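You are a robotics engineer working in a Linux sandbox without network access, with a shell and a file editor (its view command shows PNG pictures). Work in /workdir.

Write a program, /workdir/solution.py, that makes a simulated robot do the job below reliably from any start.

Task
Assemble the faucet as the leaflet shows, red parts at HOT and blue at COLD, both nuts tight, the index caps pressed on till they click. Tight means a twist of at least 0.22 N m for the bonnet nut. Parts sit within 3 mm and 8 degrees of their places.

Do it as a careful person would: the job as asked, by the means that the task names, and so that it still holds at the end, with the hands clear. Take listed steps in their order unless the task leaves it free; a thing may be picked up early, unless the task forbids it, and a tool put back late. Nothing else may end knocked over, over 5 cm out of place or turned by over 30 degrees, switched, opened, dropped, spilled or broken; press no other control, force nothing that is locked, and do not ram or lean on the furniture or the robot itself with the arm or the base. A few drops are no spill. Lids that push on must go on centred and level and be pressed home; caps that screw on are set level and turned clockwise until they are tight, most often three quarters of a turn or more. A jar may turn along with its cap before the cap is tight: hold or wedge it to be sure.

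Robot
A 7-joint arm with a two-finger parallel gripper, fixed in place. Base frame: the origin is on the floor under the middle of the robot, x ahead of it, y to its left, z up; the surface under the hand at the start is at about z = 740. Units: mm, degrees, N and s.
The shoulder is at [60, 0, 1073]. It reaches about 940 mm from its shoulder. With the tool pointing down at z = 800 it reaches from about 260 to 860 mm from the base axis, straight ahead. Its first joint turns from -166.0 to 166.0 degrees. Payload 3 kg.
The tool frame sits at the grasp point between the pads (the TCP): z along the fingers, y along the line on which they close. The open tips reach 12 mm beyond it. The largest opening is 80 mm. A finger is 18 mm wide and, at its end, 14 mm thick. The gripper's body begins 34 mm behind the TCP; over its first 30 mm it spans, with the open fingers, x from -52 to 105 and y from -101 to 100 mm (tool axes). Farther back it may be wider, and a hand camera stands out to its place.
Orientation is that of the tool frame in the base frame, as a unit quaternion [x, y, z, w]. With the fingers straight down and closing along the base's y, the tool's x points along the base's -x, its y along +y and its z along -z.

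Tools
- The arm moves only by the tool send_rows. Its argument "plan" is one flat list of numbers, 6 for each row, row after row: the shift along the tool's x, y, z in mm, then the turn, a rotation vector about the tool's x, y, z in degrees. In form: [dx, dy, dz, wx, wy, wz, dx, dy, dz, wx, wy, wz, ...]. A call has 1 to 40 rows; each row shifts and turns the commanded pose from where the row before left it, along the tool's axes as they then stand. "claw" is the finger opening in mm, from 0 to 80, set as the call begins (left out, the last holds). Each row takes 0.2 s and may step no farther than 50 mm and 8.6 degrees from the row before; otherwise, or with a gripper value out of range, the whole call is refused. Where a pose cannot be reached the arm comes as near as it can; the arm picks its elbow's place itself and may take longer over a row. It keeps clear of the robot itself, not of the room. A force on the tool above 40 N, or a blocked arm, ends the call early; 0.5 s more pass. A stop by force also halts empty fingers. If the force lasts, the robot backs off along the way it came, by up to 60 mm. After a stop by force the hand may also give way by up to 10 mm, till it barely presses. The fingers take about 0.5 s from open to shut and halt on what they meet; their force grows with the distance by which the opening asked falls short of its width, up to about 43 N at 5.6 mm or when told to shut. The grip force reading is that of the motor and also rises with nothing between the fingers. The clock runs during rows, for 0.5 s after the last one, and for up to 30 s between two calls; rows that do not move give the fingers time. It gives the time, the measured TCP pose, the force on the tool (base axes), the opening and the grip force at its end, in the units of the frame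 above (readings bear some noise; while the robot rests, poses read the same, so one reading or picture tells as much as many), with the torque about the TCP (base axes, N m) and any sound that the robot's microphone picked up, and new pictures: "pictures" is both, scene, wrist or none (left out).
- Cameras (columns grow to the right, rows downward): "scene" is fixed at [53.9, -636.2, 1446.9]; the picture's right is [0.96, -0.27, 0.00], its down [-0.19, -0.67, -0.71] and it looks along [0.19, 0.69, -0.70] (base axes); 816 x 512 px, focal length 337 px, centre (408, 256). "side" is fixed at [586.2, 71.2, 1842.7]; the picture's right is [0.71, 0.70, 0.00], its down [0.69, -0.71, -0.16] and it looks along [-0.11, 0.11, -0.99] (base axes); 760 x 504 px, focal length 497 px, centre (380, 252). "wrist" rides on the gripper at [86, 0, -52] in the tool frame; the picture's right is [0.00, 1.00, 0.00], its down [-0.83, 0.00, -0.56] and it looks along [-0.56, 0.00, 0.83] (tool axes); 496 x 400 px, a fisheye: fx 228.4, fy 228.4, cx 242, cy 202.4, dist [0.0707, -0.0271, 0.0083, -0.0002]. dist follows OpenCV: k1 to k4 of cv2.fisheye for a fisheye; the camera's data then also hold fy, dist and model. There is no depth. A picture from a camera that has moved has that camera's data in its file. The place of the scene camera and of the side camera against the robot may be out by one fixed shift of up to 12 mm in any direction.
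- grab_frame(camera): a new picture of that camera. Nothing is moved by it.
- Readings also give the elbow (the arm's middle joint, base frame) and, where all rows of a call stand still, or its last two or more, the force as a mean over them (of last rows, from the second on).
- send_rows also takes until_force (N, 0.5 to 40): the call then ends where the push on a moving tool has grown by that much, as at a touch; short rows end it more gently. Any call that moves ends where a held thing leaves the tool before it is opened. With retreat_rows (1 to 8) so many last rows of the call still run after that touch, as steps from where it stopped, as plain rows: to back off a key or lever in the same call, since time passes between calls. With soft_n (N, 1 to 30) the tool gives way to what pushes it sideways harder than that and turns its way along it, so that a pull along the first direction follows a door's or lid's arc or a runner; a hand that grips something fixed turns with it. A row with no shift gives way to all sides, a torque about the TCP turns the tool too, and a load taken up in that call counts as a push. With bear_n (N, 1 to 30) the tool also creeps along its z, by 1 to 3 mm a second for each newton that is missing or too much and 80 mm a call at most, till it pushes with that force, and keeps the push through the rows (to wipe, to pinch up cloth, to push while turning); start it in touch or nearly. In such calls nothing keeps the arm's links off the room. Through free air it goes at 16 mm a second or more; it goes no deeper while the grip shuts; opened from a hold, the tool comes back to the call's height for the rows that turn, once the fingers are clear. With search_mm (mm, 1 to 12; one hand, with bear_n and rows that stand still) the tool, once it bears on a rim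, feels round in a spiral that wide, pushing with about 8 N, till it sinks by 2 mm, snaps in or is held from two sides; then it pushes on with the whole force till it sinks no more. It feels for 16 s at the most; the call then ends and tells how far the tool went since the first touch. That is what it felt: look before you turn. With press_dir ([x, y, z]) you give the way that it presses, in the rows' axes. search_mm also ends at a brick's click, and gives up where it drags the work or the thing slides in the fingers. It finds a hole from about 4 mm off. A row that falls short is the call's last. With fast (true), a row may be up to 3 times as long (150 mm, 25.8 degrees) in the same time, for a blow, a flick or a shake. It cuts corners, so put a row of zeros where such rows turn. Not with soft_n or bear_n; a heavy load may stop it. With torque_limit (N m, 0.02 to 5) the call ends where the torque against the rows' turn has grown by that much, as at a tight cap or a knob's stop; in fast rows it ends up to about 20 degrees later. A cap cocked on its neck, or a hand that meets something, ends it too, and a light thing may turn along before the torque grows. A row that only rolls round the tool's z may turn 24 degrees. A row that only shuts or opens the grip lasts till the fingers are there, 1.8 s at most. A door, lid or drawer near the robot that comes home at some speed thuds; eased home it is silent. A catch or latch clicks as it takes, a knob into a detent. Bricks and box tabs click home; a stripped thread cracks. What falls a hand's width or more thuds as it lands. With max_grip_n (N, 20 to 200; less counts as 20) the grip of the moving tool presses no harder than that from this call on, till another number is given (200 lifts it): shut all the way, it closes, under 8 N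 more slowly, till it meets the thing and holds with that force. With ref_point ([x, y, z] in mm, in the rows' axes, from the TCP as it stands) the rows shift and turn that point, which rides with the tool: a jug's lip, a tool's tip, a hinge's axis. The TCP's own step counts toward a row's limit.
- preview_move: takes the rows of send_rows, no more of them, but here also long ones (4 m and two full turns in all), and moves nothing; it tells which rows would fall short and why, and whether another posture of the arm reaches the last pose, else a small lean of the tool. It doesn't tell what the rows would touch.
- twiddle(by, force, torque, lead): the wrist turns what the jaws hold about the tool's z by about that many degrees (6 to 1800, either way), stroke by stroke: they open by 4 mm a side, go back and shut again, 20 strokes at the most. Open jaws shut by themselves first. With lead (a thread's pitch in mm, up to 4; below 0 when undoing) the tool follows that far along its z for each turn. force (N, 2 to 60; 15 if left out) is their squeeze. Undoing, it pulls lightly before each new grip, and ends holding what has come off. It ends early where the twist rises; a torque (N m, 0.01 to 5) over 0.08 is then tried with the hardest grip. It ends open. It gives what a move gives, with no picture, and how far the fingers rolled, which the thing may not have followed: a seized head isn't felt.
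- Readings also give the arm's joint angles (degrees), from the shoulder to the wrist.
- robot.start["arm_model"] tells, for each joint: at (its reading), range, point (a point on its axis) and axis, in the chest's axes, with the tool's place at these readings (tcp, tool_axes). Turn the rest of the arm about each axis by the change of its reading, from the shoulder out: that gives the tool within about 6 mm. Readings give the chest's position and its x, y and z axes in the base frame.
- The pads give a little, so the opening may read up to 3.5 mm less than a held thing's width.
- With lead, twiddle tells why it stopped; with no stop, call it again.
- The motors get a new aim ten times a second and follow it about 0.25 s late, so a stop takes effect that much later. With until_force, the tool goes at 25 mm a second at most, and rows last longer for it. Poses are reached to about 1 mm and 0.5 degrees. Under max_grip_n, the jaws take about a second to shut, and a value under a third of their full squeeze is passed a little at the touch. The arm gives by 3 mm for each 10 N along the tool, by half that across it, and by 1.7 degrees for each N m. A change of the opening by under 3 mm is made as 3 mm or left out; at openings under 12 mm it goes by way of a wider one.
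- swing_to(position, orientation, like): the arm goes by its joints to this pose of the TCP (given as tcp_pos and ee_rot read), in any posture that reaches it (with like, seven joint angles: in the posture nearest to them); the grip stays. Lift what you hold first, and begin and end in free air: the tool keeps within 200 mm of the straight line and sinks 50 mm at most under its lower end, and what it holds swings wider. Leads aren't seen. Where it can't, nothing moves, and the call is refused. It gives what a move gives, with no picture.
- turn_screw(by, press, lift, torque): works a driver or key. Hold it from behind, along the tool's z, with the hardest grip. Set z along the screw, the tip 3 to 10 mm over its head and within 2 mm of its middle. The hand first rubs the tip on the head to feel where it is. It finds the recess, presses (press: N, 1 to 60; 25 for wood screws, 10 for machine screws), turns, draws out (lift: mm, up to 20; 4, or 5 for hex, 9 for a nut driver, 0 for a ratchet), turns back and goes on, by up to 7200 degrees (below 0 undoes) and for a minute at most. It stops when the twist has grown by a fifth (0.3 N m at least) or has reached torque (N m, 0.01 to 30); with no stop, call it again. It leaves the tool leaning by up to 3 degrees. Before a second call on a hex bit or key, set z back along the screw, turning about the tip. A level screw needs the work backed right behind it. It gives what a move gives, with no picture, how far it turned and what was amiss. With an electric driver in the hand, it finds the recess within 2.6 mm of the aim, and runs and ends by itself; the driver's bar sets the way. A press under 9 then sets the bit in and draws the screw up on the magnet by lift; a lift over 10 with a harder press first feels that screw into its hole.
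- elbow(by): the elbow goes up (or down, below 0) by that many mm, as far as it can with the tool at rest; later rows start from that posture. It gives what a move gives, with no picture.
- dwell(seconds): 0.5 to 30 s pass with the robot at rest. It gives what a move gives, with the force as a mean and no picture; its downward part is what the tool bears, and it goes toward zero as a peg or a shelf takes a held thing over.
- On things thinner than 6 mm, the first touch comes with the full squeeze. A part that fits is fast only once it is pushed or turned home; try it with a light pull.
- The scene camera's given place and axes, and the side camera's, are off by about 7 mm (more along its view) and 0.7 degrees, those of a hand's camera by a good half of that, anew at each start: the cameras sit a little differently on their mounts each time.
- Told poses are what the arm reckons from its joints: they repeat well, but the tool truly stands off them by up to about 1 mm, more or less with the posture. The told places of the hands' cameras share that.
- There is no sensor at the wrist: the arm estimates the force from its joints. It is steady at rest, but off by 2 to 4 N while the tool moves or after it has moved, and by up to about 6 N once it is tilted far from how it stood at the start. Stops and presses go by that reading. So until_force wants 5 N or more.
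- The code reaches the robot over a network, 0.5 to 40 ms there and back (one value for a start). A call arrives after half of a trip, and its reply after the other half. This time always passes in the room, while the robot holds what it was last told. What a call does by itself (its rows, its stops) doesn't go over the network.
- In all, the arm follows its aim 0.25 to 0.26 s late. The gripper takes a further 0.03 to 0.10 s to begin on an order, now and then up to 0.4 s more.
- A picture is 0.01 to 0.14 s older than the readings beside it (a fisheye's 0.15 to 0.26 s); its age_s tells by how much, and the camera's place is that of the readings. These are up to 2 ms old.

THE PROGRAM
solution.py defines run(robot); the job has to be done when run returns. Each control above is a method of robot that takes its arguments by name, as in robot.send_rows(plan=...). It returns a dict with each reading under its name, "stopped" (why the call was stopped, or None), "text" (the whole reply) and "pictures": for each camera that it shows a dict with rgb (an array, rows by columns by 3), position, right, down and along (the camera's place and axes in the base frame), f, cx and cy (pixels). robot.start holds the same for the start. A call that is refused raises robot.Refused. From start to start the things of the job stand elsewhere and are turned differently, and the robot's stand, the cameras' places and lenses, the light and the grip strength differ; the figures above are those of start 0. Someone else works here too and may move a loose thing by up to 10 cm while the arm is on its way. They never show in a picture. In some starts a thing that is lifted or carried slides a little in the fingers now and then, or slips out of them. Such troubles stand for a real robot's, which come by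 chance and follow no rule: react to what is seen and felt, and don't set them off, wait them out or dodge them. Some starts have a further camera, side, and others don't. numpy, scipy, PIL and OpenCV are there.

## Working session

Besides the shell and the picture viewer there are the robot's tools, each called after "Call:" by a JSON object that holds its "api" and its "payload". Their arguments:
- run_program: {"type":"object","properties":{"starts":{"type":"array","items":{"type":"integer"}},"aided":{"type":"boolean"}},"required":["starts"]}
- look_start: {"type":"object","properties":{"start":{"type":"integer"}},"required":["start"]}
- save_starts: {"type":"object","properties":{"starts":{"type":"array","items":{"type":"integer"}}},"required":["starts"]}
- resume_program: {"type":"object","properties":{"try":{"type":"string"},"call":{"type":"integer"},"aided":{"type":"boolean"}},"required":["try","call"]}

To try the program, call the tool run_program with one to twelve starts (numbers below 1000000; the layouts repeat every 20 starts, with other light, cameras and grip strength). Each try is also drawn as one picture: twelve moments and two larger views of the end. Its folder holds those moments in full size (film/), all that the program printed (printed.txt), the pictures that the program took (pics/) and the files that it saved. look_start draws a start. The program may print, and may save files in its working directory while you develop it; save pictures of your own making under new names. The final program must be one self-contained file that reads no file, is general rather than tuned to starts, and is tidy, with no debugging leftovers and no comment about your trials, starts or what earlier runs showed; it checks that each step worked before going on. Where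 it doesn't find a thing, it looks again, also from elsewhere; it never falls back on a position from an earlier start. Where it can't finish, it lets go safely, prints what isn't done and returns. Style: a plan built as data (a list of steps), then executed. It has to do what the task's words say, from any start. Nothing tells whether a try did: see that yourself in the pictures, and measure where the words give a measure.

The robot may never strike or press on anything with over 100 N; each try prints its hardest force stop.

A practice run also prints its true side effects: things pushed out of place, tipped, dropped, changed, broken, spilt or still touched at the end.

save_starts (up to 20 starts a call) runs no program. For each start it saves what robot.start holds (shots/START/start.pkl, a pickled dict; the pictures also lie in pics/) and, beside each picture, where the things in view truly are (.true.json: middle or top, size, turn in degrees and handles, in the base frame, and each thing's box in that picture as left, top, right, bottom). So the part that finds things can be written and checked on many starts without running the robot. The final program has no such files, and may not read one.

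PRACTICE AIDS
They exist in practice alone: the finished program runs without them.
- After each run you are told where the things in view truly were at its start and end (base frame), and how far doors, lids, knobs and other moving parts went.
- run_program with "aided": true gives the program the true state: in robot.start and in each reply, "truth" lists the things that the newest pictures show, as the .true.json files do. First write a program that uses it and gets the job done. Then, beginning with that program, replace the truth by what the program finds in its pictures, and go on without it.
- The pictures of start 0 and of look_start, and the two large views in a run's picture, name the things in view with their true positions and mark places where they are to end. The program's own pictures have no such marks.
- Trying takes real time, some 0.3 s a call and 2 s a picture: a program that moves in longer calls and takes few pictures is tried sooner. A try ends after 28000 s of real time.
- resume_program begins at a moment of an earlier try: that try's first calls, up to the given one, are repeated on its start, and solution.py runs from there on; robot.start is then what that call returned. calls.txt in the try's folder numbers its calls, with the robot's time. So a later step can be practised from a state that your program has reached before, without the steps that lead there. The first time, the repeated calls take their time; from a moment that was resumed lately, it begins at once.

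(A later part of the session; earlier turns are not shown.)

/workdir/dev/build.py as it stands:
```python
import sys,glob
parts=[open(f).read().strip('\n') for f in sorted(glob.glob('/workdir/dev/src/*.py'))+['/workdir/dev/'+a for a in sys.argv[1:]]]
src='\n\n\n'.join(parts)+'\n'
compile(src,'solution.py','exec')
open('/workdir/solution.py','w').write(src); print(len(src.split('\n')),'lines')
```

```bash
cd /workdir/dev/src; cat g_bench.py h_work.py
```

```text
# ---------------------------------------------------------------- looking and moving at the bench

YAWS = range(0, 360, 10)
LOOK_HEIGHT = TABLE + 192  # of the camera, for a close look; the fingertips then clear the finished faucet
SURVEY_HEIGHT = TABLE + 340
CROSSING_HEIGHT = TABLE + 115  # of the TCP, at the least; the fingertips then clear any loose part


class Bench:
    """What is known of the table, and the arm's safe ways over it."""

    def __init__(self, robot, parts):
        self.arm = Arm(robot)
        self.mount, self.wood = np.zeros(6), None
        self.faucet = self.leaflet = self.hot_side = self.block = None
        self.fixtures = np.zeros((0, 3))
        self.wanted = list(parts)  # the kinds that are not fitted yet
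        self.loose, self.fitted = [], []
        self.barred = []  # poses that the arm failed to get to

    def obstacles(self, without=None):
        things = self.loose + self.fitted + [self.block]
        return np.vstack([self.fixtures] + [thing.points() for thing in things if thing not in (None, without, self.arm.held)])

    def may_reach(self, pose):
        return within_reach(pose) and TWISTS[0] <= twist(pose) <= TWISTS[1] and not any(
            np.linalg.norm(pose.motion_to(other)) < 25 for other in self.barred)

    def roomiest(self, ways, opening, thing=None, least=4.0):
        """Of the ways (lists of poses), the one with ample room that needs the least turning; or None.

        `thing` is gripped at a way's first pose and taken along.
        """
        points, now, rated = self.obstacles(thing), twist(self.arm.aim), []
        for way in ways:
            if not all(map(self.may_reach, way)) or clearance(points, way[0], opening) < least:
                continue
            gap = min(clearance(points, pose, opening) for pose in way)
            loads = [Thing(thing.kind, pose @ way[0].inverse() @ thing.pose) for pose in way[1:] if thing]
            if gap >= least and all(load.gap(points) > min(thing.gap(points), 0) - 2 for load in loads):
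                rated.append((min(gap, 16) - 0.005 * abs(twist(way[0]) - now) - awkwardness(way[0]), way))
        return best_of(rated)

    def way_to(self, goal):
        """Poses to pass on the way: up, across by the lowest and shortest clear route, and down."""
        arm, points = self.arm, self.obstacles()

        def clear(pose):
            return within_reach(pose) and clearance(points, pose, arm.opening) > 10 and not (
                arm.held and Thing(arm.held.kind, pose @ arm.hold).gap(points) < 10)

        if not len(points):
            return [goal]
        for rise, radius in sorted(product(range(0, 330, 30), (900, 740, 640, 540)), key=lambda way: way[0] - way[1] / 4):
            up, over = (pose.at_z(max(pose.p[2], CROSSING_HEIGHT + rise)) for pose in (arm.aim, goal))
            way = [up, drawn_in(up, radius), drawn_in(over, radius), over]
            if all(clear(pose) for a, b in zip(way, way[1:]) for pose in between(a, b, 20, 10)):
                return way + [goal]
        return None

    def right_posture(self):
        """Go high over the table and bring back the elbow, which drifts aside as the arm moves about."""
        arm, side = self.arm, azimuth(self.arm.aim.p)
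        high = Pose(at_height(SHOULDER + 480 * heading(side), SURVEY_HEIGHT), hand_axes(side + np.mean(TWISTS)))
        way = self.way_to(high)
        if not (way and arm.move(*way)):
            arm.move(arm.aim.at_z(SURVEY_HEIGHT - 80))
        arm.swing_to(high)

    def travel(self, goal, **options):
        if abs(self.arm.upper_arm_roll) > 50 and not self.arm.held:
            self.right_posture()
        way = self.way_to(goal)
        if not (way and self.arm.move(*way, **options)):
            self.barred.append(goal)
            raise Failed("the arm was stopped on its way" if way else "there is no clear way for the hand")

    def look(self):
        return View(self.arm.picture(), self.arm.opening, self.mount, self.wood)

    def look_from(self, pose, **options):
        self.travel(pose, **options)
        view = self.look()
        self.arm.settle()
        return view

    def camera_at(self, point, yaw):
        axes = hand_axes(yaw)
        return Pose(point - axes @ (CAMERA_AT + CAMERA_AXES @ self.mount[:3]), axes)

    def over_table(self, x, y, z, yaw=0.0):
        """The pose that puts the camera over a place given in the faucet's frame."""
        return drawn_in(self.camera_at(at_height(self.faucet.out([x, y, 0]), z), bearing(self.faucet.R[:, 0]) + yaw), 770)

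    def in_sight(self, eye, thing):
        """Whether nothing else stands between the eye and the thing."""
        line = np.linspace(thing.hub, eye, 40)[4:]
        return cKDTree(line).query(self.obstacles(thing))[0].min() > thing.kind.radius / 2 + 4

    def look_at(self, thing, offsets=(0, 86, 150), yaws=YAWS):
        """A close view of the thing, with the camera set back by the first offset that will do; or None."""
        for offset, radius, rise in product(offsets, (900, 780), (0, 60)):
            above = at_height(thing.hub, LOOK_HEIGHT + rise)
            poses = (drawn_in(self.camera_at(above - offset * heading(yaw), yaw), radius) for yaw in yaws)
            way = self.roomiest(([pose] for pose in poses if self.in_sight(pose.out(CAMERA_AT), thing)), 80, least=12)
            if way:
                return self.look_from(way[0])
        return None

    def look_round(self, thing):
        """Slanting views of the thing from two sides, as far as there is room for them."""
        views = [self.look_at(thing, (130, 86))]
        across = [yaw for yaw in YAWS if 60 < abs(wrap(yaw - hand_yaw(self.arm.aim.R))) < 120]
        return list(filter(None, views + [self.look_at(thing, (130, 86), across)]))

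    def find_faucet(self):
        """Spot the faucet, from the start pose or on a sweep round the robot, and confirm it from above."""
        arm = self.arm
        found = spot_faucet(View(arm.robot.start["pictures"]["wrist"], arm.robot.start["opening"], self.mount))
        arm.move(arm.aim.at_z(max(arm.aim.p[2], SURVEY_HEIGHT - 20)), claw=80)
        for sweep in (None, 20, 60, -25, 100, -65, 0, 40, 80):
            if sweep is not None:
                place = at_height(SHOULDER + 450 * heading(sweep), SURVEY_HEIGHT + 20)
                found = spot_faucet(self.look_from(Pose(place, hand_axes(sweep))))
            if found:
                self.faucet = found
                view = self.look_from(self.over_table(-110, 0, SURVEY_HEIGHT))
                found = spot_faucet(view)
            if found:
                self.faucet, self.wood = found, view.wood
                return view
        raise Failed("the faucet is nowhere to be seen")

    def map_table(self):
        """Find the faucet, calibrate the camera on it, and find the leaflet and the loose parts."""
        wide = [self.find_faucet()]
        wide += [self.look_from(self.over_table(-170, y, z)) for y, z in
                 ((300, SURVEY_HEIGHT), (-300, SURVEY_HEIGHT), (0, SURVEY_HEIGHT - 80))]
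        self.note_fixtures(wide)
        close = {1: [], -1: []}
        for side, yaw in ((1, -45), (-1, 5), (1, 135), (-1, 185)):
            neck = at_height(self.faucet.out([0, side * NECK_Y, 0]), LOOK_HEIGHT)
            close[side].append(self.look_from(self.camera_at(neck, azimuth(neck) + yaw)))
        for _ in range(2):
            self.mount = calibrate(wide + close[1] + close[-1], self.faucet)
            self.faucet = measure_necks(self.faucet, close)
        self.hot_side = read_labels(wide + close[1] + close[-1], self.faucet)
        self.note_fixtures(wide)
        self.note_parts(wide)
        for round_ in (1, 2):
            if len(self.loose) < len(self.wanted):
                self.survey(round_)

    def note_fixtures(self, views):
        self.leaflet = spot_leaflet(views, self.faucet)
        self.fixtures = np.vstack([faucet_points(self.faucet)] + ([leaflet_points(self.leaflet)] if self.leaflet else []))

    def floor(self, points):
        """The points, brought down to the deck, the slab or the table beneath them."""
        offset = np.abs(self.faucet.into(points)[..., :2])
        z = np.select([(offset < DECK_HALF).all(-1), (offset < SLAB_HALF).all(-1)], [DECK_TOP, SLAB_TOP], TABLE)
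        return np.concatenate([points[..., :2], z[..., None]], -1)

    def table_grid(self):
        """Points over the whole table, and which of them lie clear of the leaflet."""
        grid = plane_grid(Pose(at_height(self.faucet.out([30, 0, 0]), TABLE), self.faucet.R), (300, 570), 3)
        if self.leaflet is None:
            return grid, np.ones(grid.shape[:2], bool)
        return grid, (np.abs(self.leaflet.into(grid)[..., :2] - [96, 0]) > (104, 218)).any(-1)

    def note_parts(self, views):
        """Note the parts that the views show; those that they miss stay noted where they were."""
        grid, clear = self.table_grid()
        found = find_standing(views, grid, clear & (self.floor(grid)[..., 2] == TABLE), self.wanted)
        self.loose = sorted(sift(found + self.loose, self.wanted), key=lambda thing: np.linalg.norm(thing.pose.p - self.faucet.p))
        for thing in self.loose:
            if thing.kind is ROD:
                self.block = Thing(ROD_BLOCK, thing.pose.at_z(TABLE))

    def survey(self, round_):
        """Look the table over again, from other places in each round."""
        x, shift, yaw = ((-170, 0, 0), (-40, 60, 60), (-200, -60, 0))[round_ % 3]
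        views = [self.look_from(self.over_table(x, y + shift, SURVEY_HEIGHT, yaw)) for y in (300, 0, -300)]
        self.note_parts(views)
        return views

    def suspects(self, views, kind):
        """Guesses at a fallen part: where its material shows and nothing that is known explains that."""
        grid, clear = self.table_grid()
        floor = self.floor(grid)
        likely = cv2.GaussianBlur(blend(views, floor + kind.radius * UP, kind.shade), (0, 0), kind.radius / 6)
        if kind.shade == "grey":
            likely *= on_wood(views, grid, kind)
        marks = [circle(10) + [x, side * y, 0] for x, y in ((0, NECK_Y), (LABEL_X, LABEL_Y - 8), (LABEL_X, LABEL_Y + 8))
                 for side in (-1, 1)]
        known = np.vstack([self.faucet.out(np.vstack(marks))] + [thing.points() for thing in self.loose + self.fitted])
        clear &= cKDTree(known[:, :2]).query(grid[..., :2], distance_upper_bound=20)[0] > 12
        return [Thing(kind, Pose(floor[cell])) for cell in peaks(likely, 15, 0.15) if clear[cell]][:4]

    def measure(self, thing):
        """Look at the thing from close by, and note where and how it rests. False where it is not there."""
        kind = thing.kind
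        for _ in range(3):
            view = self.look_at(thing)
            seen = view and identify([view], kind, self.floor(thing.hub))
            if not seen:
                return False
            moved, thing.pose = np.linalg.norm((seen.hub - thing.hub)[:2]), seen.pose
            if moved < 7:
                break
        if not thing.upright:
            seen = identify([view] + self.look_round(thing), kind, self.floor(thing.hub))
            thing.pose = (seen or thing).pose
        elif kind is ROD:
            self.block = Thing(ROD_BLOCK, thing.pose.at_z(TABLE))
            thing.pose = align([view] + self.look_round(thing), ROD, thing.pose, ROD.tipping(8))[0]
        return bool(seen)

    def find(self, kind):
        """A loose thing of this kind, measured from close by. Where it is gone, the table is looked over again."""
        candidates = [thing for thing in self.loose if thing.kind is kind][:1]
        for round_ in range(4):
            if round_:
                views = self.survey(round_ - 1)
                candidates = [thing for thing in self.loose if thing.kind is kind] + self.suspects(views, kind)
            for thing in candidates:
                found = self.measure(thing)
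                self.loose = [other for other in self.loose if other is not thing]
                if found:
                    self.loose.insert(0, thing)
                    return thing
        raise Failed(f"no {kind.name} is to be seen")
# ---------------------------------------------------------------- handling the parts

@dataclass
class Grip:
    """How a thing is taken: where along its axis, and at which opening."""
    level: float
    span: float

    def pose(self, thing, yaw, lean):
        """The hand's pose for taking the resting thing so."""
        axes = hand_axes(yaw, lean)
        pose = Pose(thing.pose.out([0, 0, self.level]) - 6 * axes[:, 2], axes)
        tips = pose.out([[-9, 0, 12], [9, 0, 12]])[:, 2].min()
        return pose.shifted(max(thing.points()[:, 2].min() + (2.5 if thing.lying else 5) - tips, 0) * UP)


def standing_grips(thing):
    """Grips on a standing thing, each with a group of poses to take it from; the best first."""
    kind = thing.kind
    grip = Grip(kind.grip - 6 if thing.upright else kind.hub, kind.width)
    groups = [[grip.pose(thing, yaw, lean) for yaw, lean in product(YAWS, {slant, -slant})]
              for slant in ((0, 15, 25, 35, 45) if thing.upright else (45, 35, 25, 0))]
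    for group in groups:
        yield grip, group
    for group in groups[:3] if kind.wall and thing.upright else ():
        aside = (kind.width - kind.wall) / 2
        yield Grip(grip.level, kind.wall), [pose.shifted(side * aside * pose.R[:, 1]) for pose in group for side in (-1, 1)]


def lying_grips(thing):
    """Likewise for a thing on its side: first the grips that can stand it up, then any that can move it."""
    kind, along = thing.kind, bearing(thing.pose.R[:, 2])
    grip = Grip(max(kind.hub, kind.grip - 10), kind.width)
    for lean in (45, 35, -25, 20, -10, 0):
        yield grip, [grip.pose(thing, along + (180 if lean < 0 else 0), lean)]
    for skew, level in product((0, 20), (kind.hub, kind.height - 6, kind.height / 2)):
        grip = Grip(level, 2 * kind.radius_at(level))
        yield grip, [grip.pose(thing, along + yaw + side * skew, lean)
                     for yaw, side, lean in product((0, 180), (-1, 1), (0, 25, -25))]
    if kind.height + PLAY < 80:
        grip = Grip(kind.height / 2, kind.height)
        yield grip, [grip.pose(thing, along + yaw, lean).shifted(shift * heading(along + 90))
                     for yaw, shift, lean in product((-90, 90), (0, -4, 4), (0, 25, -25))]


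def rising(pose, top):
    """Poses from this one straight up to the height `top`."""
    return [pose.at_z(z) for z in np.linspace(pose.p[2], top, 5)]


class Handler(Bench):
    """Takes loose parts up and sets them down."""

    picked_at = None  # the hand's pose when it took the part that it holds

    def come_down(self, thing, hover, goal, span):
        """Bring the open hand over the thing, see that it is still there, and go down to the goal's height."""
        arm, kind = self.arm, thing.kind
        view = self.look_from(hover, claw=span + PLAY)
        if self.in_sight(view.camera.p, thing) and align([view], kind, thing.pose, sideways(3))[1] < 0.05:
            raise Failed(f"the {kind.name} is no longer where it was")
        if arm.lower(goal.p[2], step=4) and arm.lower(goal.p[2]):
            self.barred.append(goal)
            arm.move(arm.aim.at_z(hover.p[2]))
            raise Failed(f"the hand met something on its way down to the {kind.name}")

    def has_slid(self, view):
        """Whether the view shows the held thing shifted in the fingers; its new pose is then noted."""
        hold = slid(view, self.arm.held.kind, self.arm.hold)
        self.arm.hold = hold or self.arm.hold
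        return bool(hold)

    def pick(self, thing):
        """Grip the thing and lift it clear. False where the hand has no room for that."""
        arm, top = self.arm, thing.points()[:, 2].max() + 32
        for grip, poses in lying_grips(thing) if thing.lying else standing_grips(thing):
            way = self.roomiest((rising(pose, top) for pose in poses), grip.span + PLAY, thing, 2 if thing.lying else 4)
            if way:
                self.come_down(thing, way[-1], way[0], grip.span)
                self.picked_at = way[0]
                arm.take(thing, grip.level, grip.span)
                arm.lift(45)
                if thing.upright and self.has_slid(self.look()):
                    arm.lower(way[0].p[2])
                    self.let_go(top + 30)
                    raise Failed(f"the {thing.kind.name} slid in the fingers and was put back")
                return True
        return False

    def draw_out(self, thing):
        """Reach in low, take a hemmed-in thing with the fingertips, and slide it into the open."""
        arm, span, top = self.arm, thing.kind.width, thing.points()[:, 2].max() + 45
        grip = Grip(thing.kind.grip - 6 if thing.upright else thing.kind.hub, span)

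        def ways(short, pull):
            for yaw, lean in product(range(0, 360, 3), (-30, 35, 42, 48)):
                out = np.sign(lean) * heading(yaw)
                inner = grip.pose(thing, yaw, lean).shifted(short * out)
                if self.faucet.into(thing.hub + pull * out)[0] > FRONT_LIMIT:
                    way = [inner.shifted(back * out) for back in range(0, pull + 1, 10)]
                    yield way[:-1] + rising(way[-1], top)

        reaches = ((0, 4), (span / 7, 4), (span / 3.6, 4), (span / 3.6, -8))
        way = first(self.roomiest(ways(short, pull), span + PLAY, thing, least)
                    for (short, least), pull in product(reaches, (80, 40)))
        if way is None or thing.lying:
            raise Failed(f"there is no room to grip the {thing.kind.name}")
        inner, outer, hover = way[0], way[-5], way[-1]
        self.come_down(thing, hover, outer, span)
        try:
            if not (arm.move(inner, step=4, until_force=6) or arm.move(inner, step=2, until_force=6)):
                self.barred.append(inner)
                raise Failed(f"the hand met something on its way in to the {thing.kind.name}")
            arm.take(thing, grip.level, span)
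            arm.move(inner.shifted(1.5 * UP), outer.shifted(1.5 * UP), step=6)
            arm.lower(outer.p[2] - 1)
        finally:
            arm.open(span + PLAY)
            arm.move(outer, hover, step=15)

    def let_go(self, top):
        """Open the fingers and rise to the height `top`."""
        self.arm.open(self.arm.span + PLAY)
        self.arm.move(self.arm.aim.at_z(top), step=20)

    def free_spots(self):
        """Spots on the table in the middle of the arm's reach, the roomy and near ones first."""
        middle = Pose(at_height(self.faucet.out([-50, 0, 0]), TABLE), self.faucet.R)
        spots = plane_grid(middle, (140, 420), 20).reshape(-1, 3)
        gaps = cKDTree(self.obstacles()[:, :2]).query(spots[:, :2])[0] - self.arm.held.kind.radius
        stretch = np.abs(np.linalg.norm((spots - SHOULDER)[:, :2], axis=1) - 520)
        order = np.argsort(np.linalg.norm(spots - self.arm.pose.p, axis=1) + 6 * np.maximum(stretch, 60) - 8 * np.minimum(gaps, 80))
        return spots[order][gaps[order] > 10][:40:4]

    def set_down(self):
        """Put the held thing on a free spot: upright if the hand can lean that far, else flat.

        If flat, then with room for the grip that stands it up. Where no spot is free, it goes back where it was.
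        """
        arm, kind, opening = self.arm, self.arm.held.kind, self.arm.span + PLAY

        def resting(yaw, lean):
            """The hand's pose that has the thing's hub over the origin and its lowest point on that level."""
            load = Thing(kind, Pose(np.zeros(3), hand_axes(yaw, lean)) @ arm.hold)
            return Pose(-at_height(load.hub, load.points()[:, 2].min()), hand_axes(yaw, lean))

        def miss(lean):
            tilt = (resting(0, lean) @ arm.hold).tilt
            stands = kind is not ROD and tilt < 0.7 * np.degrees(np.arctan2(kind.radius, kind.height / 2))
            return (tilt if stands else 90 + abs(tilt - 90)) + 0.01 * abs(lean)

        def ways(lean, regrip, spot):
            for yaw in YAWS:
                pose = resting(yaw, lean).shifted(spot)
                _, next_poses = next(lying_grips(Thing(kind, pose @ arm.hold)))
                yield rising(pose, CROSSING_HEIGHT) + (next_poses if regrip and miss(lean) >= 90 else [])

        leans = [lean for lean in range(-60, 61, 5) if headroom(resting(0, lean).shifted(TABLE * UP), opening) > 3]
        choices = product(sorted(leans, key=miss), (True, False), self.free_spots())
        way = first(self.roomiest(ways(*choice), opening) for choice in choices)
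        goal = way[0] if way else self.picked_at
        self.travel(goal.shifted(30 * UP))
        arm.lower(goal.p[2] - 6)
        self.let_go(CROSSING_HEIGHT)

    def fetch(self, kind):
        """Have a part of this kind upright in the upright hand; the rod may be held at a slant."""
        for _ in range(5):
            thing = self.find(kind)
            if not self.pick(thing):
                self.draw_out(thing)
            elif self.arm.span == kind.width and self.arm.hold.tilt > (125 if kind is ROD else 176):
                return
            else:
                self.set_down()
        raise Failed(f"the {kind.name} cannot be gripped straight")
```

```bash
cd /workdir/dev/src; cat i_job.py; cat ../off.py; cat ../inject2.py; cat ../mk.py ../mk2.py
```

```text
# ---------------------------------------------------------------- the job

ATTEMPTS = 12
NUT_TWIST = 0.26  # the 0.22 N m asked, and a margin for the noise in the reading
NUT_SQUEEZE = 32  # the pads then slip at about twice that twist, which spares the thread
FREE_STROKES = 5  # of the wrist, that a nut takes before it seats
PALM_LIMIT = TABLE + 79.5  # the lowest TCP height at which the palm clears a seated cartridge's stem
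CLEAR_HEIGHT = TABLE + 145  # of the TCP, over the finished faucet


class Worker(Handler):
    """Does the steps of the plan."""

    def place_of(self, step):
        x, y = {"HOT": (0, self.hot_side * NECK_Y), "COLD": (0, -self.hot_side * NECK_Y), "centre": (ROD_HOLE_X, 0)}[step.place]
        return at_height(self.faucet.out([x, y, 0]), step.foot)

    def insert(self, step):
        """Carry the held part over its place and lower it home; where it catches, feel for the way in."""
        arm, kind, place = self.arm, step.kind, self.place_of(step)
        seats = [Pose(place, turn("z", yaw)) @ arm.hold.inverse() for yaw in YAWS]
        way = self.roomiest(([seat.at_z(max(seat.p[2], PALM_LIMIT))] for seat in seats), kind.width + PLAY, least=1)
        if way is None:
            raise Failed(f"there is no room for the hand at {step.place}")
        seat, home = way[0], seats[0].p[2]
        if self.has_slid(self.look_from(seat.at_z(home + step.mouth - step.foot + 16))):
            raise Failed(f"the {kind.name} slid in the fingers")
        arm.clicks = 0
        bottom = max(home - 2, PALM_LIMIT)
        arm.move(seat.at_z(arm.aim.p[2] - 6))
        for coax in (lambda: arm.lower(bottom), lambda: arm.lower(bottom, step=1, force=10),
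                     lambda: arm.feel_down(8, 4), lambda: arm.lower(bottom)):
            coax()
            if arm.pose.p[2] < seat.p[2] + step.slack:
                break
        if not -5 < arm.pose.p[2] - seat.p[2] < step.slack:
            raise Failed(f"the {kind.name} does not go into its place")

    def sits(self, thing):
        """Whether the thing shows in its place: from where the hand is, from straight above or from a slant."""
        above = at_height(thing.pose.p, LOOK_HEIGHT)
        poses = (self.camera_at(above - offset * heading(azimuth(above) + yaw), azimuth(above) + yaw)
                 for offset, yaw in ((0, 80), (86, 0), (86, 170)))
        views = chain([self.look()], map(self.look_from, poses))
        return any(shows_at(view, thing.kind, thing.pose) for view in views)

    def fit(self, step):
        """Fetch the part, put it in its place, and see that it sits there."""
        seated = Thing(step.kind, Pose(self.place_of(step)))

        def left_there():
            return [thing for thing in self.loose if np.linalg.norm((thing.hub - seated.hub)[:2]) < 20]

        if not (left_there() and self.sits(seated)):
            self.fetch(step.kind)
            self.insert(step)
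            self.let_go(CLEAR_HEIGHT)
            if not self.sits(seated):
                raise Failed(f"the {step.kind.name} does not show in its place")
        self.loose = [thing for thing in self.loose if thing not in left_there()]
        self.wanted.remove(step.kind)
        self.fitted.append(seated)

    def grip_nut(self):
        if not self.arm.shut(NUT.width, NUT_SQUEEZE):
            raise Failed("the fingers did not close on the nut")

    def snug(self):
        """One slow stroke that never turns back. True once the nut has, over 60 degrees, stood the twist again and again."""
        idle = np.mean([self.arm.roll(5) for _ in range(6)])
        self.grip_nut()
        resisted = []
        for index in range(36):
            if self.arm.roll(5) - idle > NUT_TWIST:
                resisted.append(index)
            if len(resisted) > 2 and index >= resisted[0] + 12:
                return True
        return False

    def tighten(self, step):
        """Run the nut down its thread in quick strokes, then turn it on till the pads slip round it."""
        arm, place, opening = self.arm, at_height(self.place_of(step), PALM_LIMIT), NUT.width + PLAY
        start, end = (Pose(place, hand_axes(azimuth(place) + yaw)) for yaw in (TWISTS[1] - 20, TWISTS[0] + 20))
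        self.travel(start.shifted(40 * UP), claw=opening)
        try:
            if arm.lower(place[2], step=4) and arm.pose.p[2] > place[2] + 2:
                raise Failed("the hand met something on its way down to the nut")
            for _ in range(FREE_STROKES):
                self.grip_nut()
                arm.move(end, swing=10)
                arm.open(opening)
                arm.move(start, swing=20)
            for _ in range(FREE_STROKES + 2):
                if self.snug():
                    return
                arm.open(opening)
                arm.move(start, swing=20)
            raise Failed("the nut does not get tight")
        finally:
            arm.open(opening)
            arm.move(arm.aim.at_z(CLEAR_HEIGHT))

    def press(self, step):
        """Press the cap with the closed fingertips till it has clicked and is right down."""
        arm, home = self.arm, self.place_of(step) + (step.kind.height + 12) * UP
        way = self.roomiest(([Pose(home + 12 * UP, hand_axes(yaw))] for yaw in YAWS), 0)
        if way is None:
            raise Failed(f"there is no room for the hand at {step.place}")
        self.travel(way[0], claw=0)
        idle = arm.force[2]
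        arm.lower(home[2] - 4, step=1, force=5)
        for _ in range(12):
            if arm.force[2] - idle > (18 if arm.clicks else 32):
                break
            arm.move(arm.aim.shifted(-2 * UP), step=1)
        down = -3 < arm.pose.p[2] - home[2] < 4.5
        arm.move(arm.aim.at_z(CLEAR_HEIGHT))
        if not (arm.clicks and down):
            raise Failed(f"the {step.kind.name} did not click home")
        arm.clicks = 0

    def map(self, step):
        self.map_table()

    def withdraw(self, step):
        self.travel(drawn_in(self.arm.aim.at_z(SURVEY_HEIGHT - 60), 520))

    def carry_out(self, step):
        """Try the step till it has worked; each try begins with an empty hand."""
        for _ in range(ATTEMPTS):
            try:
                if self.arm.held:
                    self.arm.lift(70)
                    self.set_down()
                getattr(self, step.action)(step)
                return True
            except (Failed, self.arm.robot.Refused) as trouble:
                print(f"{step}: {trouble}")
        return False


@dataclass(frozen=True)
class Step:
    action: str
    kind: Kind = None
    place: str = ""
    foot: float = 0.0  # the height of the part's foot once the step is done
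    mouth: float = STEM_TOP  # the height at which its foot first meets what takes it
    slack: float = 4.0  # by how much it may feel higher than that and still be home

    def __str__(self):
        return f"{self.action} the {self.kind.name} at {self.place}" if self.kind else self.action


PLAN = [
    Step("map"),
    Step("fit", RED_CARTRIDGE, "HOT", DECK_TOP, mouth=NECK_TOP),
    Step("fit", BLUE_CARTRIDGE, "COLD", DECK_TOP, mouth=NECK_TOP),
    Step("fit", NUT, "HOT", DECK_TOP + 12),
    Step("tighten", NUT, "HOT", DECK_TOP + 8),
    Step("fit", NUT, "COLD", DECK_TOP + 12),
    Step("tighten", NUT, "COLD", DECK_TOP + 8),
    Step("fit", COLLAR, "HOT", DECK_TOP),
    Step("fit", COLLAR, "COLD", DECK_TOP),
    Step("fit", KNOB, "HOT", DECK_TOP + 28),
    Step("fit", KNOB, "COLD", DECK_TOP + 28),
    Step("fit", RED_CAP, "HOT", DECK_TOP + 59, slack=2),
    Step("press", RED_CAP, "HOT", DECK_TOP + 57),
    Step("fit", BLUE_CAP, "COLD", DECK_TOP + 59, slack=2),
    Step("press", BLUE_CAP, "COLD", DECK_TOP + 57),
    Step("fit", ROD, "centre", SLAB_TOP, mouth=DECK_TOP + 3),
]


def run(robot):
    worker = Worker(robot, [step.kind for step in PLAN if step.action == "fit"])
    for index, step in enumerate(PLAN):
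        if not worker.carry_out(step):
            print("Not done:", "; ".join(map(str, PLAN[index:])))
            break
    worker.carry_out(Step("withdraw"))
"offline helpers"
import sys,glob,json,pickle,os
sys.path.insert(0,'/workdir/dev')
from truth import truth
exec(''.join(open(f).read() for f in sorted(glob.glob('/workdir/dev/src/*.py'))))
np.set_printoptions(suppress=True,precision=2,linewidth=200)
def getpic(f):
    d=json.load(open(f[:-4]+'.json')); d['rgb']=cv2.imread(f)[...,::-1].copy(); return d
def survey(run):
    d=pickle.load(open(run+'/log.pkl','rb')); vs=[]
    for e in d['log']:
        if e['tag']=='sweep': continue
        vs.append(View(e['pic'],e['opening'],np.zeros(6),vs[0].wood if vs else None)); vs[-1].tag=e['tag']; vs[-1].truth=e['truth']
    return vs,Pose(*d['frame'])
def save(im,f='/workdir/dev/v.png'): cv2.imwrite(f,np.clip(im,0,255).astype(np.uint8)[...,::-1])
def overlay(v,k,p,half=50,sc=3,dots=True):
    c=v.project(p.out([0,0,k.height/2])).round().astype(int)
    M=np.array([[-sc,0,(c[0]+half)*sc],[0,-sc,(c[1]+half)*sc]],float)
    im=cv2.warpAffine((255*(v.rgb/255)**.75).astype(np.uint8),M,(2*half*sc,)*2,flags=cv2.INTER_CUBIC)
    if dots:
        px=v.project(p.out(k.outline(p.into(v.camera.p))[0])); px=px[v.sample(v.clear,px)>.99]
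        for q in px@M[:,:2].T+M[:,2]: cv2.circle(im,tuple(q.round().astype(int)),1,(0,255,0),-1)
    return im
def grid(ts,cols):
    ts=list(ts)
    while len(ts)%cols: ts.append(np.zeros_like(ts[0]))
    return np.vstack([np.hstack(ts[i:i+cols]) for i in range(0,len(ts),cols)])
NAMES={'red valve cartridge':RED_CARTRIDGE,'blue valve cartridge':BLUE_CARTRIDGE,'red index cap':RED_CAP,'blue index cap':BLUE_CAP,'bonnet nut':NUT,'chrome collar':COLLAR,'acrylic knob':KNOB,'lift rod':ROD}
ALL=[RED_CARTRIDGE,BLUE_CARTRIDGE,NUT,NUT,COLLAR,COLLAR,KNOB,KNOB,RED_CAP,BLUE_CAP,ROD]
KIND={k.name:k for k in ALL}
class Run:
    def __init__(s,r):
        s.dir=glob.glob('/workdir/runs/'+r+'*')[0] if not r.startswith(('runs','/')) else r
        d=pickle.load(open(s.dir+'/log.pkl','rb')); s.calls=d['calls']; s.mount=d['mount']; s.wood=d['wood']
        s.frame=d['frame'] and Pose(*d['frame']); s.leaflet=d['leaflet'] and Pose(*d['leaflet'])
    def view(s,i):
        c=s.calls[i]; p=dict(c['pic'],rgb=cv2.imdecode(c['pic']['rgb'],1)); v=View(p,c['opening'],s.mount,s.wood); v.truth=c['truth']; v.call=c; v.i=i; return v
    def pics(s,*tags): return [i for i,c in enumerate(s.calls) if c['pic'] and all(t in c['st'] for t in tags)]
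def full(v,sc=1,label=''):
    im=cv2.resize((255*(v.rgb[::-1,::-1]/255)**.75).astype(np.uint8),None,fx=sc,fy=sc,interpolation=cv2.INTER_CUBIC); cv2.putText(im,label,(3,14),0,.5,(255,255,0),1); return im
_run0 = run
def run(robot):
    """dev only: drops parts on purpose in mid-carry, to exercise the recovery"""
    rng=np.random.default_rng(int(abs(np.asarray(robot.start['pictures']['wrist']['rgb']).sum())%100000))
    done=set(); insert=Worker.insert
    def insert2(self,step):
        arm=self.arm
        if step in done or rng.random()>P_DROP.get(step.kind.name.split()[-1],.4): done.add(step); return insert(self,step)
        done.add(step); kind=step.kind
        goal=self.place_of(step); d=at_height(goal-arm.aim.p,0); L=np.linalg.norm(d)
        back=min(rng.uniform(25,200),L*.9); z=max(step.mouth+16+kind.grip,CROSSING_HEIGHT)
        axes=arm.aim.R@turn('z',rng.uniform(-20,20))@turn('y',rng.uniform(-12,12))@turn('x',rng.uniform(-8,8))
        pose=Pose(at_height(goal-unit(d)*back,z+(25 if kind is ROD else 0)),axes)
        try: self.travel(pose)
        except Failed:
            if not arm.held: raise
        held,arm.held=arm.held,None
        arm.send([REST]*4,claw=80); arm.send([REST]*4,claw=0)
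        t=robot.grab_frame(camera='scene').get('truth') or []
        near=sorted([x for x in t if kind.name.split()[-1] in x['name'] and kind.name.split()[0] in x['name'] and not any(np.linalg.norm(x['centre']-f.pose.out([0,0,f.kind.height/2]))<8 for f in self.fitted+self.loose if f is not held)],key=lambda x:np.linalg.norm((x['centre']-arm.pose.p)[:2]))[:1]
        print('INJECT',kind.name,[(round(x['tilt']),(self.faucet.into(x['centre'])+[0,0,25]).round().tolist()) for x in near])
        arm.held=held; arm.send([REST])
    Worker.insert=insert2
    _run0(robot)
P_DROP={'rod':.6,'cartridge':.3}
"python mk.py RUN first_step [last_step]: build that resumes the plan"
from off import *
r=Run(sys.argv[1]); a=int(sys.argv[2]); b=int(sys.argv[3]) if sys.argv[3:] else 99
L=lambda x:np.asarray(x).tolist()
open('y3.py','w').write(f'''
def run(robot):
    w=Worker(robot,[s.kind for s in PLAN[{a}:] if s.action=="fit"])
    w.faucet=Pose(np.array({L(r.frame.p)}),np.array({L(r.frame.R)})); w.leaflet=Pose(np.array({L(r.leaflet.p)}),np.array({L(r.leaflet.R)}))
    w.mount=np.array({L(r.mount)}); w.wood=np.array({L(r.wood)}); w.hot_side=1
    w.fixtures=np.vstack([faucet_points(w.faucet),leaflet_points(w.leaflet)])
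    w.fitted=[Thing(s.kind,Pose(w.place_of(s))) for s in PLAN[:{a}] if s.action=="fit"]
    w.arm.open(w.arm.opening+10); w.survey(0)
    for s in PLAN[{a}:{b}]:
        if not w.carry_out(s): break
''')
os.system('python build.py y3.py log.py')
"python mk2.py: build that (on a resume of one of the listed runs) revisits the map's views"
from off import *
L=lambda x:np.round(x,6).tolist()
D={}
for n in sys.argv[1:]:
    r=Run(n); idx=[i for i in r.pics('map_table') if 'survey' not in r.calls[i]['st']][-8:]
    j=[i for i,c in enumerate(r.calls) if 'insert2' in c['st']]
    D[n]=dict(f=(L(r.frame.p),L(r.frame.R)),l=(L(r.leaflet.p),L(r.leaflet.R)),m=L(r.mount),w=L(r.wood),poses=[(L(r.calls[i]['p']),L(r.calls[i]['R'])) for i in idx],at=[L(r.calls[i]['p']) for i in j])
    t=r.calls[j[-1]]['t']; print(n,[l.split()[0] for l in open(r.dir+'/calls.txt') if abs(float(l.split()[1])-t)<.06],t)
open('y3.py','w').write(f'''
D={D!r}
def run(robot):
    w=Worker(robot,[]); P=lambda a:Pose(np.array(a[0]),Rotation.from_matrix(a[1]).as_matrix())
    d=min(D.values(),key=lambda d:np.linalg.norm(np.array(d['at'])-w.arm.pose.p,axis=1).min())
    w.faucet=P(d['f']); w.leaflet=P(d['l']); w.mount=np.array(d['m']); w.wood=np.array(d['w']); w.hot_side=1
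    w.fixtures=np.vstack([faucet_points(w.faucet),leaflet_points(w.leaflet)])
    w.arm.open(80); w.right_posture()
    for p in d['poses']: w.look_from(P(p))
''')
os.system('python build.py y3.py log.py')
```

```bash
cd /workdir/dev; python build.py log.py; cat t24.py chk.py p.sh
```

```text
1438 lines
from off import *
import sys
for n in sorted(glob.glob('/workdir/runs/%s_*'%sys.argv[1])):
    r=Run(n); L=open(n+'/log.txt').read().split('\n'); tz={int(l.split()[0]):float(l.split('Tz ')[1].split()[0]) for l in L if 'Tz ' in l}
    def nut(c): return min([t for t in c['truth'] if t['name']=='bonnet nut'],key=lambda t:np.linalg.norm((t['centre']-c['p'])[:2]))
    tot=None
    for i,c in enumerate(r.calls):
        if 'insert' in c['st'] and c['held'] and c['held'][0]=='bonnet nut': last=nut(c)['yaw']; tot=0; T=[]; g=''
        elif tot is not None and 'tighten' in c['st']:
            y=nut(c)['yaw']; tot+=(last-y+60)%360-60; last=y; z=nut(c)['centre'][2]
            if 'roll' in c['st']: T.append(tz[i]); g=[l for l in L if l.startswith('%d '%i)][0].split(' o ')[1].split()[0]
        elif tot:
            print(n[-3:],g,'tot %.0f z %.1f'%(tot,z),'n',len(T),*['%.0f'%(100*(t-np.mean(T[:6]))) for t in T[-11:]]); tot=None
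from off import *
Z={'cartridge':819,'nut':805,'collar':800,'knob':832,'cap':852,'rod':810.5}
for n in sorted(glob.glob('/workdir/runs/'+sys.argv[1]+'*')):
    r=Run(n); last={}
    for c in r.calls[-25:]:
        for t in c['truth'] or []:
            if t['name'] in NAMES:
                y=r.frame.into(t['centre']); last[t['name'],int(np.sign(round(y[1]/30)))]=(y,t)
    bad=[(k,y.round(1),t['tilt']) for k,(y,t) in last.items() if t['tilt']>2 or abs(y[2]+765-Z[k[0].split()[-1]])>1.1 or np.hypot(y[0]-19.3*(k[1]==0),y[1]-51*k[1])>2.2]
    print(n[-12:],len(last),bad)
#!/bin/bash
# p.sh RUN from to
awk -v a=$2 -v b=$3 '$1=="**" {if(on)print; next} {on=($1>=a && $1<=b)} on' /workdir/runs/$1*/log.txt | sed 's/<fetch<fit//; s/<fit//; s/<look_from//; s/move<//; s/stopped in row//; s/; the comm.*//; s/ q3 [-0-9]*//; s/  */ /g' | cut -c1-${4:-200}
```

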